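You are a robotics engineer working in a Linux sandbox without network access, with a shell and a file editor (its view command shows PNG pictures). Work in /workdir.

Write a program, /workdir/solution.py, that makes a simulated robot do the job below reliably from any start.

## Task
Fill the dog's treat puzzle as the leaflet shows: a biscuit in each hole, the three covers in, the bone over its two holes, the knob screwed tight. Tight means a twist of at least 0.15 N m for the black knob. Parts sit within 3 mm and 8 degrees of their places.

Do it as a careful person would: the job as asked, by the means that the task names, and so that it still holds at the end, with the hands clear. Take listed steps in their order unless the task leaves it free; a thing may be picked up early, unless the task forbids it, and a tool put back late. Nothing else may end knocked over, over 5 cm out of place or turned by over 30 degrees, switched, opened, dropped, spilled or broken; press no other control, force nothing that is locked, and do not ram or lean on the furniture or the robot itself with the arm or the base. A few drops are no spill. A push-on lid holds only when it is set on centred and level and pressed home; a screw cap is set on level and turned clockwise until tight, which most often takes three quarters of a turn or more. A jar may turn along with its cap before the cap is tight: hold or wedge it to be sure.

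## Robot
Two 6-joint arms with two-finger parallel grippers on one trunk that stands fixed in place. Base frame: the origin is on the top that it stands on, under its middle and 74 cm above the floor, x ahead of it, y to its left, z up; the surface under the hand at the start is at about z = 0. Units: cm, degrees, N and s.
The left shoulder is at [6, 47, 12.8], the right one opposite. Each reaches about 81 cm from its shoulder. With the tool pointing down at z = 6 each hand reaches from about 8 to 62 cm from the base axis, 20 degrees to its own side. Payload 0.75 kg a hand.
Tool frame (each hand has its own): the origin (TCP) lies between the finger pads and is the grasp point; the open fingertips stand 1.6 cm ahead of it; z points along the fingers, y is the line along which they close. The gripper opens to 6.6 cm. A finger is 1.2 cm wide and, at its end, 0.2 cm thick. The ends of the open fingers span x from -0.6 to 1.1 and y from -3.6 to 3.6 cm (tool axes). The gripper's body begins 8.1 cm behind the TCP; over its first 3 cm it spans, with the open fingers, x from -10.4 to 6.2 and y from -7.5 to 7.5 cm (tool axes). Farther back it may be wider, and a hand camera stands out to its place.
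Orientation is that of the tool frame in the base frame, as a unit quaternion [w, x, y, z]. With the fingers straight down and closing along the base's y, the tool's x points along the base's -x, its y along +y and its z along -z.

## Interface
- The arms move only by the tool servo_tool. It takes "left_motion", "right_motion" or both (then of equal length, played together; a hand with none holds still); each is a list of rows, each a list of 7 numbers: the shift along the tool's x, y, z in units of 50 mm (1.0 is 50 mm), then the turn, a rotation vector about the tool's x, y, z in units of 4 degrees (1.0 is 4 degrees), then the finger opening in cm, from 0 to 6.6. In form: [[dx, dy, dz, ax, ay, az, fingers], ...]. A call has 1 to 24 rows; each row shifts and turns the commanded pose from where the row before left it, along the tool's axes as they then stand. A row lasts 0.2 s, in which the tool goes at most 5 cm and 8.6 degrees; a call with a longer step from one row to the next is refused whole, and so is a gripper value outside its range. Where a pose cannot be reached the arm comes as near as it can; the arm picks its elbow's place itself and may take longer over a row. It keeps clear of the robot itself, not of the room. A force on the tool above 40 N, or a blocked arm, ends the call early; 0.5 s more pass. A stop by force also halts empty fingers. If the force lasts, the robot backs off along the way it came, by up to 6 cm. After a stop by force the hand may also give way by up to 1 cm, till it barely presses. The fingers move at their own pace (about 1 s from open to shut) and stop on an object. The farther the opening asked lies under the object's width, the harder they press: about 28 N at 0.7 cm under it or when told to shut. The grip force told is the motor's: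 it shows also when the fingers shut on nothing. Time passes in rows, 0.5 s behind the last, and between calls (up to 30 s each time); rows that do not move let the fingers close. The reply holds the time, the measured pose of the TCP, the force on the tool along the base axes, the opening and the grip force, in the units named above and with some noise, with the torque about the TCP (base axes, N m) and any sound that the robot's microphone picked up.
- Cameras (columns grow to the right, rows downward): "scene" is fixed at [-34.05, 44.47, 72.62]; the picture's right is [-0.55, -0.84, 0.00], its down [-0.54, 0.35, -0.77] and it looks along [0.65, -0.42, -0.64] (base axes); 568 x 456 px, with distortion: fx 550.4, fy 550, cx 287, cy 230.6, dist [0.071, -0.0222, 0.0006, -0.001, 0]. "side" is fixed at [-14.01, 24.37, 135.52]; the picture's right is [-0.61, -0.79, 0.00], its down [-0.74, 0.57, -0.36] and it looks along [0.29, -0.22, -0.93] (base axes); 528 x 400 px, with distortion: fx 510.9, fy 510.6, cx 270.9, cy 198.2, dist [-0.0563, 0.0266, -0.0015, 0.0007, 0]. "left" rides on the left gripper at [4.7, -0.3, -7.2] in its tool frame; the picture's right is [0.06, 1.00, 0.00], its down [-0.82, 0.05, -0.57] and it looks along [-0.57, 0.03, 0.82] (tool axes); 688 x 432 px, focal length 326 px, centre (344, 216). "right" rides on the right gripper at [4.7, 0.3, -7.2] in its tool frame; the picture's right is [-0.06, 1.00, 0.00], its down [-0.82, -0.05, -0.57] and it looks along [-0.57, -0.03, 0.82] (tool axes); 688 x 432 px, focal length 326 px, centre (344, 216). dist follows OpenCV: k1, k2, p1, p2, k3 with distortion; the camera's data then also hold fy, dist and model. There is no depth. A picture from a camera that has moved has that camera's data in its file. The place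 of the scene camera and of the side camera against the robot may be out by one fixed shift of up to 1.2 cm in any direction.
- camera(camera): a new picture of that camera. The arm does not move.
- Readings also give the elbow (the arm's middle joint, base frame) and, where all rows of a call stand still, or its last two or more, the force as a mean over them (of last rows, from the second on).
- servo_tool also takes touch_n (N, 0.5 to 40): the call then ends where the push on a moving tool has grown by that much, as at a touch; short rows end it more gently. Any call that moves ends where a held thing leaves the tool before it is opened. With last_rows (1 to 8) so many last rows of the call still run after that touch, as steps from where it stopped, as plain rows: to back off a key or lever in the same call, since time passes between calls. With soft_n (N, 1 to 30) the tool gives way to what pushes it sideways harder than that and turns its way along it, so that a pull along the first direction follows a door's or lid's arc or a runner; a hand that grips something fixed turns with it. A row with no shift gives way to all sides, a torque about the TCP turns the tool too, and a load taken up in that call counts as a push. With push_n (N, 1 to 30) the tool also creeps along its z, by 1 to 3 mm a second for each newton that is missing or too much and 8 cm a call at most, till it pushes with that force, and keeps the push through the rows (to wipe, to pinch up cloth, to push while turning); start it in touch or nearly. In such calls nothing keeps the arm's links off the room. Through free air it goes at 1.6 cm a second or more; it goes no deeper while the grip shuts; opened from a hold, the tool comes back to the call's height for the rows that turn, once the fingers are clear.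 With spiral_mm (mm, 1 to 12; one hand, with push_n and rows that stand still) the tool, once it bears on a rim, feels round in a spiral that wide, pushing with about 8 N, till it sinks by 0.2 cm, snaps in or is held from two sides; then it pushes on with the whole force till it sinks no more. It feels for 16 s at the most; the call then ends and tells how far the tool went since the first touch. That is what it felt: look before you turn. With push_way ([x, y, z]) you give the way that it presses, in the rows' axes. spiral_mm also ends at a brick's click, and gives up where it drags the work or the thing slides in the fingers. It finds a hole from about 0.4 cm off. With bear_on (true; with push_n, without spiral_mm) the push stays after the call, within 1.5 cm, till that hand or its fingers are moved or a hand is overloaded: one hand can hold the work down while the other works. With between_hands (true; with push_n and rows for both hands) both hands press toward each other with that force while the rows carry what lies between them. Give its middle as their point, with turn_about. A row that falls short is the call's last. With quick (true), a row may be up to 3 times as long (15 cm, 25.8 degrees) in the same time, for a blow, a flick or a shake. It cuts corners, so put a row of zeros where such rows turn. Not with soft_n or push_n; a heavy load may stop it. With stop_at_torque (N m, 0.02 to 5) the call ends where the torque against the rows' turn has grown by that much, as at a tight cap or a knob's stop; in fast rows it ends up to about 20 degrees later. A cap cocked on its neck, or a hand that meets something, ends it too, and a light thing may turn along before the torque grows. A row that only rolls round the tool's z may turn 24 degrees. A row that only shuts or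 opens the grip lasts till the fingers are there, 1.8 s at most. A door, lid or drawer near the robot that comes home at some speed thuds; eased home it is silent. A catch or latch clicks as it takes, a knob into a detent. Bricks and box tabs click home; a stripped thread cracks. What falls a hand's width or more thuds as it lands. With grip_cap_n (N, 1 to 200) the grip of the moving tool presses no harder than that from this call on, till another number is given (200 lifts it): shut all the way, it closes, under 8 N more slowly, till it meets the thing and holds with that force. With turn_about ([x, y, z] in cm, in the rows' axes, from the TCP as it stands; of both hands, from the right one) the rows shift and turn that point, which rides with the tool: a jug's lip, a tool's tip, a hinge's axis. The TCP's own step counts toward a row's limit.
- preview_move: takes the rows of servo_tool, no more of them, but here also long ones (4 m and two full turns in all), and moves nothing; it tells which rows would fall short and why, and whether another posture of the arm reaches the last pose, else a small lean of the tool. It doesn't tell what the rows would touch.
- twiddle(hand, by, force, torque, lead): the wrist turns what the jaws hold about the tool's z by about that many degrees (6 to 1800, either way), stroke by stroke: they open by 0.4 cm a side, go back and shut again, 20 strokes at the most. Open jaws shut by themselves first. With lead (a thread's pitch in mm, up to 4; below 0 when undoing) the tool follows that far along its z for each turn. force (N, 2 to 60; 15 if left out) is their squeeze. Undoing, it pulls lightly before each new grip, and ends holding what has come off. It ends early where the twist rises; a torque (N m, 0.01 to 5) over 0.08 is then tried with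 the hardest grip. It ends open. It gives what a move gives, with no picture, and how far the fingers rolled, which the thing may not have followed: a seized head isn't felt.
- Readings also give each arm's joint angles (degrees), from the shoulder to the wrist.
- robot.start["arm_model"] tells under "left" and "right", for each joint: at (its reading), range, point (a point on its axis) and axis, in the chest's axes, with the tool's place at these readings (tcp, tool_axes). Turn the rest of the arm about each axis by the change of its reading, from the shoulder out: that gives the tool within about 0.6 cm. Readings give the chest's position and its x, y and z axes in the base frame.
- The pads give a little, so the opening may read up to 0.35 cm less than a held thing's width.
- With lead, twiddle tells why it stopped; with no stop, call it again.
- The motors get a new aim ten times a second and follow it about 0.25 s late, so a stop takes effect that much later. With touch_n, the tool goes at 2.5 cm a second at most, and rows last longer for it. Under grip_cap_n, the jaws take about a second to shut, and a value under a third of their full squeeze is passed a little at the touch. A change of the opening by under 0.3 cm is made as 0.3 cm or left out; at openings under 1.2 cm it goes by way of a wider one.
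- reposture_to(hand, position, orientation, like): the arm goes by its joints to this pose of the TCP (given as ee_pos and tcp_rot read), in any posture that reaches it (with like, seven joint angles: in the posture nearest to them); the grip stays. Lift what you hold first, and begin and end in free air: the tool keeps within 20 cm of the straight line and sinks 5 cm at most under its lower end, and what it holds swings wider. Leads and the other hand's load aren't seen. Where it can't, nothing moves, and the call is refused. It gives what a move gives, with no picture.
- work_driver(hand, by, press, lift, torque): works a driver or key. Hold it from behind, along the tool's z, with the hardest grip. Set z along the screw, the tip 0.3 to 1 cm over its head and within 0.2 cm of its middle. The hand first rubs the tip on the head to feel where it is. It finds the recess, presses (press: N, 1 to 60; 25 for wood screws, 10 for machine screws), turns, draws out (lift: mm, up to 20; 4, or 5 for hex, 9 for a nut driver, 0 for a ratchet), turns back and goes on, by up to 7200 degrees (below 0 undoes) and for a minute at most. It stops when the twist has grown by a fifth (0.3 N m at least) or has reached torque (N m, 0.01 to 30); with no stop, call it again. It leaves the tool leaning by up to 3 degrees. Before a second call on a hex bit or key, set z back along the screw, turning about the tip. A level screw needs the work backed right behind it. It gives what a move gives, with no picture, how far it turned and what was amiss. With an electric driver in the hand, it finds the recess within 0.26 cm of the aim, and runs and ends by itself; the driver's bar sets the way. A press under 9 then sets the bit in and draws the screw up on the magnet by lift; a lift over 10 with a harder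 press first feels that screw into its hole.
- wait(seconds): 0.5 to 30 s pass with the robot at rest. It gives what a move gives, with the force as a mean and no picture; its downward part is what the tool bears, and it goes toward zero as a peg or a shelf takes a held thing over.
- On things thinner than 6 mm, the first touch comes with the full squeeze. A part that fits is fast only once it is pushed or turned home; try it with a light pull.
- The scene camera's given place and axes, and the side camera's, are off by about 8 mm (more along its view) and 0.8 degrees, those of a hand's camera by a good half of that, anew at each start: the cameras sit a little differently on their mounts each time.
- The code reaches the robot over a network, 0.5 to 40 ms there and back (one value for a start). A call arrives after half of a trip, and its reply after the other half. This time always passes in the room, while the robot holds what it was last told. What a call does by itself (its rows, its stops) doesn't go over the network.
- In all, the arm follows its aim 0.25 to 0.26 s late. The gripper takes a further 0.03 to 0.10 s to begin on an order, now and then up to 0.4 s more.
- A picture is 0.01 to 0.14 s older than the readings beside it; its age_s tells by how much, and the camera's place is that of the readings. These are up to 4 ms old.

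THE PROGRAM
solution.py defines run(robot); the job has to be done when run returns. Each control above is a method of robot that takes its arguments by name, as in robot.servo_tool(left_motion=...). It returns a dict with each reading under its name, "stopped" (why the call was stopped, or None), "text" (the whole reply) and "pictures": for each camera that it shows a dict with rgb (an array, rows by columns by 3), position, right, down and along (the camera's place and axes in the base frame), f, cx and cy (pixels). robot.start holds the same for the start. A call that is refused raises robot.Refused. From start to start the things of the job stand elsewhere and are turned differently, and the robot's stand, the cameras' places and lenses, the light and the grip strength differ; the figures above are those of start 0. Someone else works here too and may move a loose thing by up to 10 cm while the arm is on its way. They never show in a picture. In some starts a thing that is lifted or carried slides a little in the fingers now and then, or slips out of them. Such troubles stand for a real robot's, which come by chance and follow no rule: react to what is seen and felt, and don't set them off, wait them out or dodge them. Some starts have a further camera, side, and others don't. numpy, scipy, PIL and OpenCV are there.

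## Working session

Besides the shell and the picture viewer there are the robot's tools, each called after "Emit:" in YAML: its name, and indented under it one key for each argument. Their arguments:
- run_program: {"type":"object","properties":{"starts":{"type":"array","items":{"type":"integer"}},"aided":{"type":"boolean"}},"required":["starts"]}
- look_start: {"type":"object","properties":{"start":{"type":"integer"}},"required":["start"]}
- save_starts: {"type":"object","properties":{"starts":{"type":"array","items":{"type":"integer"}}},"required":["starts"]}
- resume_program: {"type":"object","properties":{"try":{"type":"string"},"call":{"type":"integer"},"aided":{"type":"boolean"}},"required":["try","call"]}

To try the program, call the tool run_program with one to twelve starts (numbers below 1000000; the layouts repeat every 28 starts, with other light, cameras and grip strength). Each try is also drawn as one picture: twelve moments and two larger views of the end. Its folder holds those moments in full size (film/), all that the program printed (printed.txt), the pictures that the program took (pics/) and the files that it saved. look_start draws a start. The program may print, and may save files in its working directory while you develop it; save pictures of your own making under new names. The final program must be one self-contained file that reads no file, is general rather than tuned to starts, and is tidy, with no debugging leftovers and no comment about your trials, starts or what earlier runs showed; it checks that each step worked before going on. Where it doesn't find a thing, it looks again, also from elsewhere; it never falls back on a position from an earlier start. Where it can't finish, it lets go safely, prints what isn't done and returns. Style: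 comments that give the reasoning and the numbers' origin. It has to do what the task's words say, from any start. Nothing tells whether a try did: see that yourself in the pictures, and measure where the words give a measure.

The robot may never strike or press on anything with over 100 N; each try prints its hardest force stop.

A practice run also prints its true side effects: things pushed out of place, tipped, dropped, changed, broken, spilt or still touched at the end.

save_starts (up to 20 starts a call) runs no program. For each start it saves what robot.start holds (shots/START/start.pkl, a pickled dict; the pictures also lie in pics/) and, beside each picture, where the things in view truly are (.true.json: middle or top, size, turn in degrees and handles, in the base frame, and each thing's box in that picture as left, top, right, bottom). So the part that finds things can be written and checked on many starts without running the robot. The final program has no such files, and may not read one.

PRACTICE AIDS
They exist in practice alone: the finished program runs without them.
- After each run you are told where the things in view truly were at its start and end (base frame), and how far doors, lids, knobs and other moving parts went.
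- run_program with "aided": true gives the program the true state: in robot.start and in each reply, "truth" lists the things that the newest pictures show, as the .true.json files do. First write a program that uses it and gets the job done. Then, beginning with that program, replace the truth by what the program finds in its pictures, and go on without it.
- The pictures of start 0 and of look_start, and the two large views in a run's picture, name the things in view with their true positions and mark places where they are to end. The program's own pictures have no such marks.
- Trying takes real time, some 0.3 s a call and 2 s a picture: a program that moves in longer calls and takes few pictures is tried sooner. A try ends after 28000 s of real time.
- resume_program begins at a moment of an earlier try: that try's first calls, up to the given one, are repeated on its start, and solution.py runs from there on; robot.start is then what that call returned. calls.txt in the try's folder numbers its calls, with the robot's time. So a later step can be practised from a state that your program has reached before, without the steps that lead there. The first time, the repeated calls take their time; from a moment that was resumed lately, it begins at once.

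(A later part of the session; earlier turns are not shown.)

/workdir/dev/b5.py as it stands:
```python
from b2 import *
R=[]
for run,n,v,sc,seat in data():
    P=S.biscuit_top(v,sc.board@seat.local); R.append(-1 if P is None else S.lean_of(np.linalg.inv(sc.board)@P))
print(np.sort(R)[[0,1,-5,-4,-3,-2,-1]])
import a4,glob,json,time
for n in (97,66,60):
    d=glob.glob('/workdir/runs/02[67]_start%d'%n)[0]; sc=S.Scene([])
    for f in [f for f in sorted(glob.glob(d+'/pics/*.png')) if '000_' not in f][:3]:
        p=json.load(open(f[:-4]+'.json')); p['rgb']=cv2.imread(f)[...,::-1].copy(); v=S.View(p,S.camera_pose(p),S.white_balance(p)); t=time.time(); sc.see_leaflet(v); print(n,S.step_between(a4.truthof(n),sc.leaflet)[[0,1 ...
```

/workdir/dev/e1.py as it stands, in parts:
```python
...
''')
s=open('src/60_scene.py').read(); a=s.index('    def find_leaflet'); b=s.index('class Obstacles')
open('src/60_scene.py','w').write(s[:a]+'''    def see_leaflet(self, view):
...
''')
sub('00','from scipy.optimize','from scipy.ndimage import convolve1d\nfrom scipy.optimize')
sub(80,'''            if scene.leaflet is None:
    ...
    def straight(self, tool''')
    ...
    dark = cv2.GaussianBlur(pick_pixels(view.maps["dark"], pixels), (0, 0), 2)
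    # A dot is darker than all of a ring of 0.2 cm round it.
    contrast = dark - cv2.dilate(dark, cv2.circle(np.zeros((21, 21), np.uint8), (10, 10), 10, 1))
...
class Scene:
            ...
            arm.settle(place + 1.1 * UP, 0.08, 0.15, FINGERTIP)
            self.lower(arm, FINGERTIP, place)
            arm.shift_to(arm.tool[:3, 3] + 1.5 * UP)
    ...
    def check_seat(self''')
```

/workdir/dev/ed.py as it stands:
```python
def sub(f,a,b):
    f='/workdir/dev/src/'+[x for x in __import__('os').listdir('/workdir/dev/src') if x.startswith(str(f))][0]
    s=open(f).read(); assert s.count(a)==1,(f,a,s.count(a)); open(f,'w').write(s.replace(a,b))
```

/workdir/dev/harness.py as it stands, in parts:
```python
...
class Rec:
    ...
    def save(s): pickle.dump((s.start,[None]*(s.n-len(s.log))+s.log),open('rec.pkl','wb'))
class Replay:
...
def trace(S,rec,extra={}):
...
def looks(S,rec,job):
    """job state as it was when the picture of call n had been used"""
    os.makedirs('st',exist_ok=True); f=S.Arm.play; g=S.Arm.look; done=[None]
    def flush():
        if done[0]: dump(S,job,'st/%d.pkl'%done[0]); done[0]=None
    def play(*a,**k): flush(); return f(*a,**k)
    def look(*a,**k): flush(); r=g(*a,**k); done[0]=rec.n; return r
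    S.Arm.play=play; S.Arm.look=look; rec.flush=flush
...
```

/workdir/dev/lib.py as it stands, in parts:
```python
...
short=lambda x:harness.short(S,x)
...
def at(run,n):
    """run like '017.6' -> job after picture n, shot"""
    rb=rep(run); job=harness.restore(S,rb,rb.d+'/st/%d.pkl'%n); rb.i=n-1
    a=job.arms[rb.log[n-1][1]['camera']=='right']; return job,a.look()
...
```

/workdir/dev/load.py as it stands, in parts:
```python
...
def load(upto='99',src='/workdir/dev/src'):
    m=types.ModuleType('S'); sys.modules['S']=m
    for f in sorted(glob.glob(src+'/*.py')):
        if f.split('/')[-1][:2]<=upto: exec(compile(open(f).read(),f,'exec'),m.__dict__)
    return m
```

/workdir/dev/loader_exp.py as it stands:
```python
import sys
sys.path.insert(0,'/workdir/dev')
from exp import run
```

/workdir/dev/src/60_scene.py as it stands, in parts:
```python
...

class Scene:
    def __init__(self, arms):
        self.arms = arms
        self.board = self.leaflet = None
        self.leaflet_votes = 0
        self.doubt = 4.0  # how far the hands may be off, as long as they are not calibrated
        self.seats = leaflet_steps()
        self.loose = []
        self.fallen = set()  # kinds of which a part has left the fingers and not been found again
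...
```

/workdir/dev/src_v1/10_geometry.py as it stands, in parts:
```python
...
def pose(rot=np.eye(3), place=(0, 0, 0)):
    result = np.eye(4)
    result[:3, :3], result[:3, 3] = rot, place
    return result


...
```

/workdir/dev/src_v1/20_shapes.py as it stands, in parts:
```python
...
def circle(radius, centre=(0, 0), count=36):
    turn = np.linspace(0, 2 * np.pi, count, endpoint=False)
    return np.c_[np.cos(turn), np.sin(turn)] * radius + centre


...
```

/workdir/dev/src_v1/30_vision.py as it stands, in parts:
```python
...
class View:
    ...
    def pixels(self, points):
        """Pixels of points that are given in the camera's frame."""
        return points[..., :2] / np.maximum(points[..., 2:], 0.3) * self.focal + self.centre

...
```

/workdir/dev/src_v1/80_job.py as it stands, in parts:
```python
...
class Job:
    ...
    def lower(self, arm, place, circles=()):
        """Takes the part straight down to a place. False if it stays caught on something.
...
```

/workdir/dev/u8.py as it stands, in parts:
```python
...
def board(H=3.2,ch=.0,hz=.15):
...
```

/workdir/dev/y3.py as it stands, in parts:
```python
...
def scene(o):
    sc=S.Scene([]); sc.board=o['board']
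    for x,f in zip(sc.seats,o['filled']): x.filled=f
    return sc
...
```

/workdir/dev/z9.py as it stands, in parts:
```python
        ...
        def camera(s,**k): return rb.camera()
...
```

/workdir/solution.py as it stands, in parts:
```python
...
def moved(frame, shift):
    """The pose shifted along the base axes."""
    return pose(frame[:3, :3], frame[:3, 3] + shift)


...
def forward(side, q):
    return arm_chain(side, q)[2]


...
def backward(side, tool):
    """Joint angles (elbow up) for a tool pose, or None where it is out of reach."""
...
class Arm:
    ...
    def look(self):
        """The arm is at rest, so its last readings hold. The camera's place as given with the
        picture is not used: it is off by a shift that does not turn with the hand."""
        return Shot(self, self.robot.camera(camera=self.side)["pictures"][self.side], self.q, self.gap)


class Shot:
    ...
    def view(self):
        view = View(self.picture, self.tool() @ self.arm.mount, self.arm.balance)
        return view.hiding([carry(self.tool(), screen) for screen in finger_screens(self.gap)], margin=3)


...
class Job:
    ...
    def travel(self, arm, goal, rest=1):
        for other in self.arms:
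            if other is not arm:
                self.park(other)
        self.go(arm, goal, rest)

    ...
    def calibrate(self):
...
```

```bash
cd /workdir/dev; cp src_v1/*.py src/; sed -i "s/^sub('00','from scipy.optimize'/sub(10,'from scipy.optimize'/" e1.py; python e1.py && OMP_NUM_THREADS=1 python b5.py
cat > exp.py <<'E'
"""experiment: resume 027_start103 with the leaning biscuit; fresh calibration, then press it flat"""
import sys,harness,traceback
import numpy as np
def run(robot):
    sys.stdout=open('out.txt','w',buffering=1)
    from load import load
    S=load(); st=dict(robot.start); st['pictures']={k:robot.camera(camera=k)['pictures'][k] for k in ('left','right')}
    rec=harness.Rec(robot); rec.start=st; harness.trace(S,rec); job=S.Job(rec); harness.looks(S,rec,job)
    arm=job.arms[0]; keep=arm.read_pose.copy()
    try:
        job.scene.doubt=0; arm.straight(S.moved(arm.tool,8*S.UP)); job.scene.doubt=4
        job.calibrate(); seat=job.scene.seats[4]
        job.travel(arm,S.forward('left',S.backward('left',keep)+arm.offsets),rest=2)
        print([(t['centre'],t['tilt']) for t in rec.truth if 'bisc' in t['name']])
        v=job.flatten(arm,arm.look().view(),seat); job.check_seat(v,seat)
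        print([(t['centre'],t['tilt']) for t in rec.truth if 'bisc' in t['name']])
    except Exception: traceback.print_exc(file=sys.stdout)
    rec.flush(); rec.save()
E
cp loader_exp.py ../solution.py; awk '$4=="camera"{n++; if(n>=48&&n<=51) print n,$0}' ../runs/027_start103/calls.txt
```

```text
[ 0.23  0.25  5.65  5.82 17.45 18.52 27.74]
97 [ 2.8  0.7 -1. ] 432.0530637651682 0.11813473701477051
97 [ 2.7 -1.3 -1. ] 745.2280522435904 0.09059262275695801
97 [ 4.8 -1.7  2. ] 1049.2795135080814 0.10853791236877441
66 [-2.7  3.5 -1. ] 508.01955011487007 0.12335205078125
66 [-1.3  1.8 -4. ] 706.5235486626625 0.0942225456237793
66 [-1.3  1.8 -4. ] 1080.3892614841461 0.10281896591186523
60 [-4.5  3.4  6. ] 574.1745401769876 0.12708806991577148
60 [-2.9  3.1  3. ] 857.5448703914881 0.08465147018432617
60 [-3.2  4.9 -3. ] 1278.6965758800507 0.0874025821685791
48 174 249.3 s camera
49 176 250.8 s camera
50 184 261.5 s camera
51 189 265.3 s camera
```

```bash
cd /workdir; awk '$4=="camera"{n++; if(n>=44&&n<=46) print n,$0}' runs/027_start103/calls.txt
```

```text
44 160 228.8 s camera
45 166 235.1 s camera
46 170 245.1 s camera
```

Emit:
resume_program:
  try: "027_start103"
  call: 166
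  aided: true

```text
start 103: the program ran to its end; ended at 350 s after 60 calls; force stops 0; side effects: none; picture: runs/032_start103/film.png
truly, at the start (base frame, cm): treat puzzle board middle [19.4, -4.4, 3.2], turned -105.0 degrees; round dog biscuit middle [23.1, 29.6, 0.8], turned 175.0 degrees; round dog biscuit middle [37.4, 47.2, 0.8], turned 99.0 degrees; round dog biscuit middle [19.7, 22.9, 0.8], turned 36.0 degrees; round dog biscuit middle [7.8, 17.8, 0.8], turned 148.0 degrees; round dog biscuit middle [20.2, 16.0, 0.8], turned -90.0 degrees; round cover middle [24.8, -27.3, 1.7], turned -140.0 degrees; square cover middle [35.3, -28.4, 1.7], turned 109.0 degrees; triangle cover middle [20.6, -36.1, 1.7], turned -108.0 degrees; wooden bone middle [36.1, 24.5, 0.8], turned -42.0 degrees; black knob middle [43.3, -19.2, 1.1], turned 47.0 degrees; leaflet middle [63.1, 15.1, 13.3], turned -91.0 degrees
truly, at the end (base frame, cm): treat puzzle board middle [19.4, -4.4, 3.2], turned -105.0 degrees; round dog biscuit middle [17.7, 5.6, 1.8], turned 135.0 degrees; round dog biscuit middle [22.9, -10.2, 2.1], turned 22.0 degrees; round dog biscuit middle [15.4, -3.2, 1.8], turned 22.0 degrees; round dog biscuit middle [12.3, -11.8, 1.8], turned 152.0 degrees; round dog biscuit middle [25.6, -1.1, 1.8], turned -99.0 degrees; round cover middle [24.8, -27.3, 1.7], turned -140.0 degrees; square cover middle [35.3, -28.4, 1.7], turned 109.0 degrees; triangle cover middle [20.6, -36.1, 1.7], turned -108.0 degrees; wooden bone middle [36.1, 24.5, 0.8], turned -42.0 degrees; black knob middle [43.3, -19.2, 1.1], turned 47.0 degrees
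```

```bash
cd /workdir; grep -v -E "solve|leaflet|new " runs/032_start103/out.txt | cut -c1-200 | tail -32
```

```text
#1 t237 calibrate 
#20    fingers 2.50 -> None gap 2.65
#40    fingers 2.50 -> None gap 2.54
[([17.7, 5.6, 1.8], 0), ([22.9, -10.2, 2.2], 29), ([15.4, -3.2, 1.8], 0), ([12.3, -11.8, 1.8], 0), ([25.6, -1.1, 1.8], 0)]
#45   track_board _ -> True [19.71 -4.83 3.51|-106.0 0.1]
#45   biscuit_top [23.19 -10.82 1.07|-106.0 0.1] -> [23.18 -10.95 2.98|142.5 28.7] 
#46   fingers 0 12 -> None gap 0.00
#47   settle [ 23.1  -10.28   4.57] 0.20 0.30 [0.3  0.   1.79] -> True 1 calls miss [-0.16 -0.1  -0.19]
#51   settle [ 23.1  -10.28   3.67] 0.08 0.15 [0.3  0.   1.79] -> True 4 calls miss [-0.    0.02 -0.14]
#54   lower L [0.3  0.   1.79] [ 23.1  -10.28   2.57] -> False 3 calls miss [-0.02  0.18 -0.82] F [ 1.5 -8.   9.2]
#58   track_board _ -> True [19.68 -4.83 3.49|-105.9 0.1]
#58   biscuit_top [23.18 -10.82 1.05|-105.9 0.1] -> None 
#58    track_board _ -> True [19.68 -4.83 3.49|-105.9 0.1]
#58    seat_miss _ second biscuit under the bone -> fit[-0.04 0.00 -0.13|0.0 6.4] s0.67 n40 
#58   check_seat _ second biscuit under the bone -> True 
[([17.7, 5.6, 1.8], 0), ([22.9, -10.2, 2.1], 28), ([15.4, -3.2, 1.8], 0), ([12.3, -11.8, 1.8], 0), ([25.6, -1.1, 1.8], 0)]
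```

```bash
cd /workdir/dev; python - <<'E'
from ed import sub
s=open('src/60_scene.py').read(); a=s.index('    # A dot is darker'); b=s.index('class Scene')
open('src/60_scene.py','w').write(s[:a]+'''    # A dot is darker than all of a ring of 0.16 cm round it.
    contrast = dark - cv2.dilate(dark, cv2.circle(np.zeros((17, 17), np.uint8), (8, 8), 8, 1))
    peaks = (dark == cv2.dilate(dark, np.ones((11, 11)))) & (contrast > 0.03)
    lens = np.array([[view.focal, 0, view.centre[0]], [0, view.focal, view.centre[1]], [0, 0, 1]])
    for dots in map(np.array, itertools.combinations(pixels[peaks][np.argsort(-contrast[peaks])[:9]], 6)):
        dots = dots[np.argsort(np.arctan2(*(dots - dots.mean(0)).T))]
        _, turns, shifts, misses = cv2.solvePnPGeneric(BISCUIT_DOTS, dots, lens, None, flags=cv2.SOLVEPNP_IPPE)
        if min(misses, default=1) < 0.4:  # a flat pattern fits in two poses
            return min((view.camera @ pose(cv2.Rodrigues(turn)[0], shift.ravel()) for turn, shift in zip(turns, shifts)),
                       key=lean_of)
    return None


'''+s[b:])
sub(80,"self.lower(arm, FINGERTIP, place)","self.lower(arm, FINGERTIP, place, circles=(0.3, 0.45, 0.45))")
E
OMP_NUM_THREADS=1 python b5.py | head -1; python - <<'E'
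from lib import *
for n in (45,58):
    job,sh=at('032.103',n); print(short(S.biscuit_top(sh.view(),job.scene.board@job.scene.seats[4].local)))
E
```

```text
[ 0.23  0.25  5.65  5.82 17.45 18.52 27.74]
[23.18 -10.95 2.98|142.5 28.7]
[23.18 -10.94 2.93|142.2 27.2]
```

Emit:
resume_program:
  try: "027_start103"
  call: 166
  aided: true

```text
start 103: the program ran to its end; ended at 360 s after 66 calls; force stops 0; side effects: none; picture: runs/033_start103/film.png
truly, at the start (base frame, cm): treat puzzle board middle [19.4, -4.4, 3.2], turned -105.0 degrees; round dog biscuit middle [23.1, 29.6, 0.8], turned 175.0 degrees; round dog biscuit middle [37.4, 47.2, 0.8], turned 99.0 degrees; round dog biscuit middle [19.7, 22.9, 0.8], turned 36.0 degrees; round dog biscuit middle [7.8, 17.8, 0.8], turned 148.0 degrees; round dog biscuit middle [20.2, 16.0, 0.8], turned -90.0 degrees; round cover middle [24.8, -27.3, 1.7], turned -140.0 degrees; square cover middle [35.3, -28.4, 1.7], turned 109.0 degrees; triangle cover middle [20.6, -36.1, 1.7], turned -108.0 degrees; wooden bone middle [36.1, 24.5, 0.8], turned -42.0 degrees; black knob middle [43.3, -19.2, 1.1], turned 47.0 degrees; leaflet middle [63.1, 15.1, 13.3], turned -91.0 degrees
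truly, at the end (base frame, cm): treat puzzle board middle [19.3, -4.1, 3.2], turned -105.0 degrees; round dog biscuit middle [23.0, -10.3, 1.8], turned 23.0 degrees; round dog biscuit middle [15.3, -3.0, 1.8], turned 22.0 degrees; round dog biscuit middle [12.3, -11.6, 1.8], turned 152.0 degrees; round dog biscuit middle [25.5, -0.9, 1.8], turned -99.0 degrees; round cover middle [24.8, -27.3, 1.7], turned -140.0 degrees; square cover middle [35.3, -28.4, 1.7], turned 109.0 degrees; triangle cover middle [20.6, -36.1, 1.7], turned -108.0 degrees; wooden bone middle [36.1, 24.5, 0.8], turned -42.0 degrees; black knob middle [43.3, -19.2, 1.1], turned 47.0 degrees
```

```bash
cd /workdir; d=$(ls -d runs/* | tail -1); echo $d; grep -v -E "solve|leaflet|new " $d/out.txt | cut -c1-200 | tail -n +4
```

```text
runs/033_start103
[([17.7, 5.6, 1.8], 0), ([22.9, -10.2, 2.2], 29), ([15.4, -3.2, 1.8], 0), ([12.3, -11.8, 1.8], 0), ([25.6, -1.1, 1.8], 0)]
#47   track_board _ -> True [19.73 -4.87 3.50|-106.0 0.1]
#47   biscuit_top [23.22 -10.86 1.06|-106.0 0.1] -> [23.21 -11.00 2.94|142.6 27.9] 
#48   fingers 0 12 -> None gap 0.00
#50   settle [ 23.11 -10.32   4.56] 0.20 0.30 [0.3  0.   1.79] -> False 2 calls miss [ 0.05 -0.14  0.6 ]
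#51   settle [ 23.11 -10.32   3.66] 0.08 0.15 [0.3  0.   1.79] -> True 1 calls miss [ 0.08  0.01 -0.11]
#60   lower L [0.3  0.   1.79] [ 23.11 -10.32   2.56] -> True 9 calls miss [-0.02  0.08 -0.03] F [  6.2 -17.6   4.9]
#64   track_board _ -> True [19.62 -4.61 3.48|-105.7 0.1]
#64   biscuit_top [23.14 -10.59 1.04|-105.7 0.1] -> [23.28 -10.90 2.38|142.2 2.2] 
#64    track_board _ -> True [19.62 -4.61 3.48|-105.7 0.1]
#64    seat_miss _ second biscuit under the bone -> fit[0.09 0.14 0.08|0.0 2.2] s0.72 n46 
#64   check_seat _ second biscuit under the bone -> True 
[([17.6, 5.8, 1.8], 0), ([23.0, -10.3, 1.8], 0), ([15.3, -3.0, 1.8], 0), ([12.3, -11.6, 1.8], 0), ([25.5, -0.9, 1.8], 0)]
```

```bash
cd /workdir; ls; ls dev dev/src; wc -l dev/src/*.py; cat dev/loader.py; cat dev/build.py
```

```text
dev
pics
runs
shots
solution.py
start0
view
dev:
G.pkl
XS.pkl
XS_old.pkl
__pycache__
a1.py
a2.py
a3.py
a4.py
a5.py
a6.py
a7.py
a8.py
b1.py
b2.py
b3.py
b4.py
b5.py
bfit0.pkl
bfit1.pkl
boardba.py
build.py
cal_017.6.pkl
close018.pkl
colst.pkl
colstat.py
dbg.py
e.py
e1.py
e2.py
e3.py
e4.py
ed.py
exp.py
explore_lib.py
geo0.py
h1.py
h2.py
h3.py
h4.py
h5.py
harness.py
held021.pkl
holes.pkl
holeviews.pkl
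k1.py
k2.py
k3.py
k4.py
k5.py
k6.py
k7.py
kin.py
knobviews.pkl
lag018.pkl
lib.py
load.py
loader.py
loader_exp.py
mkst.py
mont.py
plot.py
seat018.pkl
shifts018.pkl
sol_v1.py
src
src_old
src_v1
summ.py
t1.py
t2.py
t3.py
t4.py
t5.py
t6.py
t6b.py
t7.py
tau018.pkl
u1.py
u10.py
u11.py
u12.py
u13.py
u14.py
u15.py
u16.py
u17.py
u2.py
u3.py
u4.py
u5.py
u6.py
u7.py
u8.py
u9.py
v1.py
v2.py
v3.py
v4.py
v5.py
v6.py
v7.py
v8.py
v9.py
vis.py
w1.py
w10.py
w11.py
w12.py
w13.py
w14.py
w15.py
w16.py
w17.py
w18.py
w2.py
w3.py
w4.py
w5.py
w6.py
w7.py
w8.py
w9.py
x1.py
x10.py
x11.py
x2.py
x3.py
x4.py
x5.py
x6.py
x7.py
x8.py
x9.py
xlib.py
y1.py
y2.py
y3.py
y4.py
y5.py
y6.py
y7.py
y8.py
z1.py
z10.py
z11.py
z12.py
z13.py
z14.py
z15.py
z2.py
z3.py
z4.py
z5.py
z6.py
z7.py
z8.py
z9.py

dev/src:
00_header.py
10_geometry.py
20_shapes.py
25_things.py
30_vision.py
40_arm.py
50_calibration.py
60_scene.py
70_plan.py
80_job.py
    12 dev/src/00_header.py
   168 dev/src/10_geometry.py
   154 dev/src/20_shapes.py
   147 dev/src/25_things.py
   225 dev/src/30_vision.py
   208 dev/src/40_arm.py
    94 dev/src/50_calibration.py
   312 dev/src/60_scene.py
   294 dev/src/70_plan.py
   621 dev/src/80_job.py
  2235 total
import sys
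sys.path.insert(0,'/workdir/dev')
import harness
def run(robot): harness.main(robot)
import glob,sys
parts=[open(f).read().strip('\n') for f in sorted(glob.glob('/workdir/dev/src/*.py'))]
text=parts[0]+'\n\n'+'\n\n\n'.join(parts[1:])+'\n'
compile(text,'solution.py','exec')
open(sys.argv[1] if len(sys.argv)>1 else '/workdir/solution.py','w').write(text); print(text.count('\n'),'lines')
```

```bash
cd /workdir/dev; cat src/00_header.py src/10_geometry.py src/40_arm.py src/50_calibration.py
```

```text
"""Fills the dog's treat puzzle: five biscuits, three covers, the bone, and the knob screwed tight.

The parts have about a millimetre of play in their seats, while the arms' readings are off by
several. So the program
 1. calibrates both arms and their hand cameras on pictures of the board and of the fingers,
 2. finds each part by fitting the edges of its known shape to a picture, afresh before each grip,
 3. measures the held part and the board in one picture, and sets the part in by short shifts,
    feeling for the rim,
 4. screws the knob down stroke by stroke, until the wrist reads well over the asked twist.
Each step is checked in a picture. One that went wrong is tried afresh from what can be seen then.
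"""

import collections
import copy
import functools
import itertools

import cv2
import numpy as np
from numpy.linalg import inv, norm
from scipy.interpolate import RegularGridInterpolator
from scipy.ndimage import convolve1d
from scipy.optimize import least_squares
from scipy.spatial.transform import Rotation

# ---------------------------------------------------------------------------
# Rigid motions. Lengths are in cm and angles in degrees throughout.
# ---------------------------------------------------------------------------

UP = np.array([0.0, 0.0, 1.0])


def rot_x(angle):
    c, s = np.cos(np.radians(angle)), np.sin(np.radians(angle))
    return np.array([[1, 0, 0], [0, c, -s], [0, s, c]])


def rot_y(angle):
    c, s = np.cos(np.radians(angle)), np.sin(np.radians(angle))
    return np.array([[c, 0, s], [0, 1, 0], [-s, 0, c]])


def rot_z(angle):
    c, s = np.cos(np.radians(angle)), np.sin(np.radians(angle))
    return np.array([[c, -s, 0], [s, c, 0], [0, 0, 1]])


def rot_from_vector(vector):
    return cv2.Rodrigues(np.radians(np.asarray(vector, float)))[0]


def vector_from_rot(rot):
    return np.degrees(Rotation.from_matrix(rot).as_rotvec())


def pose(rot=np.eye(3), place=(0, 0, 0)):
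    result = np.eye(4)
    result[:3, :3], result[:3, 3] = rot, place
    return result


def upright(x, y, z=0.0, yaw=0.0):
    return pose(rot_z(yaw), (x, y, z))


def moved(frame, shift):
    """The pose shifted along the base axes."""
    return pose(frame[:3, :3], frame[:3, 3] + shift)


def carry(frame, points):
    return np.asarray(points) @ frame[:3, :3].T + frame[:3, 3]


def nudged(frame, step):
    """The pose after a step (shift, rotation vector) in its own axes."""
    return frame @ pose(rot_from_vector(step[3:]), step[:3])


def step_between(first, second):
    change = inv(first) @ second
    return np.r_[change[:3, 3], vector_from_rot(change[:3, :3])]


def yaw_of(frame):
    return np.degrees(np.arctan2(frame[1, 0] - frame[0, 1], frame[0, 0] + frame[1, 1]))


def lean_of(frame):
    return np.degrees(np.arccos(np.clip(frame[2, 2], -1, 1)))


def levelled(frame):
    return upright(*frame[:3, 3], yaw_of(frame))


def pivoted(frame, rot, point):
    """The pose turned about a point; rot and point are in the axes that the pose is given in."""
    return pose(rot, point - rot @ point) @ frame


def wrap(angle, period=360.0):
    return (angle + period / 2) % period - period / 2


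def apart(first, second):
    """Distance of two poses, seen from above."""
    return norm(first[:2, 3] - second[:2, 3])


def ramp(value, low, high):
    return np.clip((value - low) / (high - low), 0, 1)


def unit(vectors):
    return vectors / (norm(vectors, axis=-1, keepdims=True) + 1e-12)


# ---------------------------------------------------------------------------
# The arms. Link lengths and joint ranges are those of robot.start["arm_model"].
# ---------------------------------------------------------------------------

SHOULDER = {"left": np.array([6.0, 47.0, 12.8]), "right": np.array([6.0, -47.0, 12.8])}
UPPER_ARM = np.array([5.95, 0.0, 30.0])
FOREARM = 30.0
WRIST_TO_TCP = 19.97
JOINT_LOW = np.array([-175.0, -104.0, 2.0, -175.0, -105.0, -175.0])
JOINT_HIGH = np.array([175.0, 70.0, 178.0, 175.0, 126.0, 175.0])


def arm_chain(side, q):
    """Elbow, wrist and tool pose at the joint angles q."""
    upper = rot_z(q[0]) @ rot_y(q[1])
    fore = upper @ rot_y(q[2])
    tool = fore @ rot_z(q[3]) @ rot_y(q[4]) @ rot_z(q[5])
    elbow = SHOULDER[side] + upper @ UPPER_ARM
    wrist = elbow + FOREARM * fore[:, 2]
    return elbow, wrist, pose(tool, wrist + WRIST_TO_TCP * tool[:, 2])


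def forward(side, q):
    return arm_chain(side, q)[2]


def point_rates(side, q, point=(0, 0, 0)):
    """How far a point of the tool goes for a degree of each joint (3 x 6)."""
    here = carry(forward(side, q), point)
    return np.array([carry(forward(side, q + change), point) - here for change in 0.01 * np.eye(6)]).T / 0.01


def backward(side, tool):
    """Joint angles (elbow up) for a tool pose, or None where it is out of reach."""
    wrist = tool[:3, 3] - WRIST_TO_TCP * tool[:3, 2] - SHOULDER[side]
    upper, crank = norm(UPPER_ARM), np.arctan2(UPPER_ARM[0], UPPER_ARM[2])
    cosine = (wrist @ wrist - upper**2 - FOREARM**2) / (2 * upper * FOREARM)
    if abs(cosine) > 1:
        return None
    bend = np.arccos(cosine)
    pitch = np.arctan2(norm(wrist[:2]), wrist[2])
    pitch -= np.arctan2(FOREARM * np.sin(bend), upper + FOREARM * cosine)
    q = np.degrees([np.arctan2(wrist[1], wrist[0]), pitch - crank, bend + crank])
    rest = (rot_z(q[0]) @ rot_y(q[1] + q[2])).T @ tool[:3, :3]
    hand = [np.arctan2(rest[1, 2], rest[0, 2]), np.arccos(np.clip(rest[2, 2], -1, 1)),
            np.arctan2(rest[2, 1], -rest[2, 0])]
    return np.r_[q, np.degrees(hand)]


def hand_pose(place, yaw, tilt=0.0):
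    """Fingers down and closing level; tilt swings them forward, towards the heading yaw."""
    return pose(rot_z(yaw) @ rot_y(180 - tilt), place)


def nearest_side(place):
    return "left" if place[1] > 0 else "right"


def heading(side, place):
    """The yaw at which the hand faces away from its shoulder."""
    away = np.asarray(place)[:2] - SHOULDER[side][:2]
    return np.degrees(np.arctan2(away[1], away[0]))
# ---------------------------------------------------------------------------
# Moving an arm exactly, although its joints are soft and their readings are off.
# ---------------------------------------------------------------------------


class Setback(Exception):
    """A step did not work out; it is tried afresh from what can be seen then."""


class Stuck(Exception):
    """The job cannot be finished."""


def camera_pose(picture):
    left, _, right = np.linalg.svd(np.c_[picture["right"], picture["down"], picture["along"]])
    return pose(left @ right, picture["position"])


def steps_between(first, second, length=3.0, turn=6.0):
    """Poses on the straight way, the second included; 3 cm and 6 degrees fit in a row."""
    step = step_between(first, second)
    count = int(np.ceil(max(norm(step[:3]) / length, norm(step[3:]) / turn, 1e-6)))
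    return [nudged(first, step * k / count) for k in range(1, count)] + [second]


class Arm:
    """One arm. Poses given to and by it are true ones: calibration is applied inside.

    A joint only follows once its aim is ahead by more than its friction band, so its lag
    (aim less reading) is middle + PLAY or middle - PLAY after moving up or down. The middle
    depends on the load and is kept up to date from every move.
    """

    # Half widths of the bands in degrees, a little under those of slow sweeps to and fro:
    # falling short is put right by the next step, while overshooting would hunt.
    PLAY = np.array([0.24, 0.7, 0.45, 0.1, 0.1, 0.25])

    def __init__(self, robot, side):
        self.robot, self.side = robot, side
        self.signs = np.array([-1, 1, 1, -1, 1, -1]) if side == "left" else np.ones(6)  # of the joints' readings
        self.offsets = np.zeros(6)
        self.middle = np.zeros(6)
        self.opening = OPEN
        self.shunned = []  # poses at which the present step has failed
        self._read(robot.start)
        self.aim = self.read_pose
        self.given_mount = inv(self.read_pose) @ camera_pose(robot.start["pictures"][side])
        self.mount = self.given_mount
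        self.balance = white_balance(robot.start["pictures"][side])

    def _read(self, reply):
        w, x, y, z = reply[self.side + "_tcp_rot"]
        self.read_pose = pose(Rotation.from_quat([x, y, z, w]).as_matrix(), reply[self.side + "_ee_pos"])
        # The joints are read to 0.1 degrees, the TCP's place to 0.1 mm. The third reading is always 0.
        q = np.delete(reply[self.side + "_joint angles"], 2) * self.signs
        rates = point_rates(self.side, q)
        miss = self.read_pose[:3, 3] - forward(self.side, q)[:3, 3]
        self.q = q + rates.T @ np.linalg.solve(rates @ rates.T + 0.04 * np.eye(3), miss)
        self.force = np.array(reply[self.side + "_force"])
        self.gap = reply[self.side + "_finger_gap"]
        self.torque = np.array(reply[self.side + "_wrist_torque"])

    @property
    def tool(self):
        return forward(self.side, self.q + self.offsets)

    def joints_for(self, tool, spare=1.0):
        """The readings at which the hand truly has this pose; None if that is out of reach.
        spare scales the margins, which plans need to be wider than the moves that follow them."""
        q = backward(self.side, tool)
        if q is None:
            return None
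        q = q - self.offsets
        # The elbow is straight at 11 degrees and the wrist at 0; close to that the arm gets inexact.
        bent = q[2] > 11 + 13 * spare and q[4] > 12 * spare
        return q if bent and (q > JOINT_LOW + 5 * spare).all() and (q < JOINT_HIGH - 5 * spare).all() else None

    def play(self, aims, rest=0, learn=True, **options):
        """Sends the aims (poses as the motors read them) as rows, and then rest still rows.
        learn: the load on the joints is a lasting one, so that their lag is worth keeping."""
        rows, last = [], self.aim
        for aim in aims:
            for between in steps_between(last, aim, 4.8, 8.2):
                step = step_between(last, between)
                rows.append((between, [*map(float, step / (5, 5, 5, 4, 4, 4)), self.opening]))
                last = between
        rows += [(last, [0.0] * 6 + [self.opening])] * rest
        before = self.q
        for first in range(0, len(rows), 24):
            chunk = rows[first:first + 24]
            try:
                reply = self.robot.servo_tool(**{self.side + "_motion": [row for _, row in chunk]}, **options)
            except self.robot.Refused as refusal:
                raise Setback(f"the {self.side} arm refused to move: {refusal}") from None
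            self.aim = chunk[-1][0]
            if self.took(reply):
                return reply
        if learn:
            self._learn_lag(before)
        return reply

    def took(self, reply):
        """Takes in a reply. True if the call ended early: the robot then aims where it stands."""
        self._read(reply)
        early = bool(reply["stopped"]) or "out of reach" in reply["text"] or "now the measured" in reply["text"]
        if early:
            self.aim = self.read_pose
        return early

    def _learn_lag(self, before):
        aimed = backward(self.side, self.aim)
        if aimed is None:
            return
        lag, change = aimed - self.q, self.q - before
        edge = lag - np.sign(change) * self.PLAY
        middle = np.where((abs(change) > 0.25) & (self.PLAY > 0.2), edge, self.middle)
        self.middle = np.clip(np.clip(middle, lag - self.PLAY, lag + self.PLAY), -2, 2)

    def _must(self, aims, rest=0, **options):
        """True if all was played, False after a stop at the asked torque; other stops are setbacks."""
        last = aims[-1] if aims else self.aim
        reply = self.play(aims, rest, **options)
        if "torque grew" in (reply["stopped"] or ""):
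            return False
        if reply["stopped"] or self.aim is not last:
            raise Setback(f"the {self.side} arm was stopped: {reply['stopped'] or 'out of reach'}")
        return True

    def follow(self, tools, rest=0, **options):
        """Goes through true poses, each joint aimed ahead by its lag."""
        aims, q = [], self.q
        for tool in tools:
            goal = self.joints_for(tool, spare=0.3)
            if goal is None:
                raise Setback(f"a pose is out of the {self.side} arm's reach")
            aims.append(forward(self.side, goal + self.middle + self.PLAY * np.clip((goal - q) / 0.3, -1, 1)))
            q = goal
        return self._must(aims, rest, **options)

    def bend_elbow(self):
        """Rows can bend an elbow that is about straight the wrong way, so it is bent by a move of the joints."""
        if self.q[2] > 18:
            return
        goal = moved(self.read_pose, 5 * unit((SHOULDER[self.side] - self.read_pose[:3, 3]) * (1, 1, 0)))
        x, y, z, w = Rotation.from_matrix(goal[:3, :3]).as_quat().tolist()
        like = np.insert(backward(self.side, goal) * self.signs, 2, 0)
        try:
            reply = self.robot.reposture_to(hand=self.side, position=goal[:3, 3].tolist(),
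                                            orientation=[w, x, y, z], like=like.tolist())
        except self.robot.Refused as refusal:
            raise Setback(f"the {self.side} elbow cannot be bent: {refusal}") from None
        self.aim = goal
        self.took(reply)

    def straight(self, tool, length=2.0, rest=0):
        self.follow(steps_between(self.tool, tool, length), rest)

    def shift_to(self, *places):
        """Takes the TCP through places by shifts alone: rows that turn add about 1 mm of scatter."""
        aim, q, aims, goals = self.aim, self.q, [], [self.tool[:3, 3]]
        for place in places:
            goals += list(np.linspace(goals[-1], place, int(np.ceil(norm(place - goals[-1]) / 0.6 + 1e-6)) + 1)[1:])
        for goal in goals[1:]:
            for _ in range(80):  # the aim is drawn on, by half steps, until the joints would have followed
                aimed = backward(self.side, aim)
                if aimed is None:
                    raise Setback(f"a place is out of the {self.side} arm's reach")
                after = np.clip(q, aimed - self.middle - self.PLAY, aimed - self.middle + self.PLAY)
                short = goal - forward(self.side, after + self.offsets)[:3, 3]
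                if norm(short) < 0.01:
                    break
                aim = moved(aim, 0.5 * short)
            aims.append(aim)
            q = after
        self._must(aims)

    def settle(self, place, sideways=0.06, upward=0.1, point=(0, 0, 0), tries=7):
        """Shifts until the point of the tool is at the place. False if it does not get there."""
        for attempt in range(tries + 1):
            short = place - carry(self.tool, point)
            if norm(short[:2]) < sideways and abs(short[2]) < upward:
                return True
            if attempt < tries:
                self.shift_to(self.tool[:3, 3] + short)
        return False

    def fingers(self, opening, squeeze=None):
        self.opening = float(opening)
        self._must([], 2, learn=False, **({} if squeeze is None else {"grip_cap_n": float(squeeze)}))

    def look(self):
        """The arm is at rest, so its last readings hold. The camera's place as given with the
        picture is not used: it is off by a shift that does not turn with the hand."""
        return Shot(self, self.robot.camera(camera=self.side)["pictures"][self.side], self.q, self.gap)


class Shot:
    """A picture with the readings that go with it, to be viewed under the latest calibration."""

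    def __init__(self, arm, picture, q, gap):
        self.arm, self.picture, self.q, self.gap = arm, picture, q, gap

    def tool(self):
        return forward(self.arm.side, self.q + self.arm.offsets)

    def view(self):
        view = View(self.picture, self.tool() @ self.arm.mount, self.arm.balance)
        return view.hiding([carry(self.tool(), screen) for screen in finger_screens(self.gap)], margin=3)
# ---------------------------------------------------------------------------
# Calibration. Each joint reads off by a constant of up to some degrees, and each camera
# sits up to 2 cm from its given place. Pictures of the board and of the fingers give both.
# ---------------------------------------------------------------------------

OFFSET_SPREAD = np.array([1.2, 0.5, 0.5, 3.0, 2.0, 2.5])
MOUNT_SPREAD = np.array([0.4, 0.4, 1.2, 0.6, 0.6, 0.6])
ARM_SCATTER = np.array([0.03, 0.03, 0.03, 0.08, 0.08, 0.08])  # what the constants leave unexplained


def whitener(fit, relative):
    """Scales a miss of the fitted pose (relative: as the camera has it) to unit variance."""
    back = inv(relative)
    lever = np.cross(back[:3, 3], back[:3, :3].T).T * np.pi / 180
    transfer = np.block([[back[:3, :3], lever], [np.zeros((3, 3)), back[:3, :3]]])
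    variance = inv(fit.information + 1e-3 * np.eye(6)) + transfer @ np.diag(ARM_SCATTER**2) @ transfer.T
    return np.linalg.cholesky(inv(variance)).T


class Calibration:
    def __init__(self, arms):
        self.arms = arms
        self.boards, self.fingers = [], {}

    def add_fingers(self, shot):
        """The fingers' edges tell where the camera sits on the hand. Something dark behind them
        can mislead the fit, so only the best picture of each opening is kept."""
        arm, shape = shot.arm, finger_shape(shot.gap)
        view = View(shot.picture, np.eye(4), arm.balance)
        expected = inv(arm.given_mount)
        fits = [fit_shape(view, shape, expected, MOUNT_SPREAD, moved(expected, depth * UP),
                          (16, 12, 8, 5, 3, 2, 2), axes=np.eye(3))
                for depth in np.arange(-2.8, 2.5, 0.4)]
        best, key = max(fits, key=lambda fit: fit.count), (arm, shot.gap > OPEN / 2)
        if best.score > 0.9 and (key not in self.fingers or best.count > self.fingers[key].count):
            self.fingers[key] = best
            arm.mount = inv(best.pose)

    def add_board(self, shot, view, fit):
        relative = inv(view.camera) @ fit.pose
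        self.boards.append((shot, relative, whitener(fit, relative)))

    def _adjust(self, stay):
        """Least squares; stay numbers, for each picture, the place at which the board then stood."""
        fingers = [(arm, fit.pose, whitener(fit, fit.pose)) for (arm, _), fit in self.fingers.items()]

        def unpack(values):
            arms = {arm: (values[12 * k:12 * k + 6], nudged(arm.given_mount, values[12 * k + 6:12 * k + 12]))
                    for k, arm in enumerate(self.arms)}
            return arms, [upright(x, y, BOARD_TOP, yaw) for x, y, yaw in values[24:].reshape(-1, 3)]

        def misses(values):
            arms, boards = unpack(values)
            parts = [values[:24] / np.tile(np.r_[OFFSET_SPREAD, MOUNT_SPREAD], 2)]
            parts += [scale @ step_between(relative, inv(arms[arm][1])) for arm, relative, scale in fingers]
            for (shot, relative, scale), number in zip(self.boards, stay):
                offsets, mount = arms[shot.arm]
                camera = forward(shot.arm.side, shot.q + offsets) @ mount
                parts.append(scale @ step_between(camera @ relative, boards[number]))
            return np.concatenate(parts)

        guess = [np.r_[arm.offsets, step_between(arm.given_mount, arm.mount)] for arm in self.arms]
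        for number in range(stay[-1] + 1):
            shot, relative, _ = self.boards[list(stay).index(number)]
            board = shot.tool() @ shot.arm.mount @ relative
            guess.append([board[0, 3], board[1, 3], yaw_of(board)])
        result = least_squares(misses, np.concatenate(guess), method="lm", ftol=1e-4)
        return result.cost, *unpack(result.x)

    def solve(self):
        """Updates the arms and returns the board's latest pose.

        Someone may have slid the board between two pictures. A sound fit costs less than 3 a
        picture; while it costs more, the break in the series that helps most is allowed for.
        """
        count = len(self.boards)
        stay = np.zeros(count, int)
        best = self._adjust(stay)
        for _ in range(min(3, count - 1)):
            if best[0] < 10 + 3 * count:
                break
            options = [stay + (np.arange(count) >= k) for k in range(1, count) if stay[k] == stay[k - 1]]
            best, stay = min(((self._adjust(option), option) for option in options), key=lambda pair: pair[0][0])
        self.cost, arms, boards = best
        for arm, (offsets, mount) in arms.items():
            arm.offsets, arm.mount = offsets, mount
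        return boards[-1]

    def is_complete(self):
        return all(sum(shot.arm is arm for shot, _, _ in self.boards) >= 4 and (arm, True) in self.fingers
                   for arm in self.arms)

    def agrees(self):
        return self.cost < 20 + 3.5 * len(self.boards)
```

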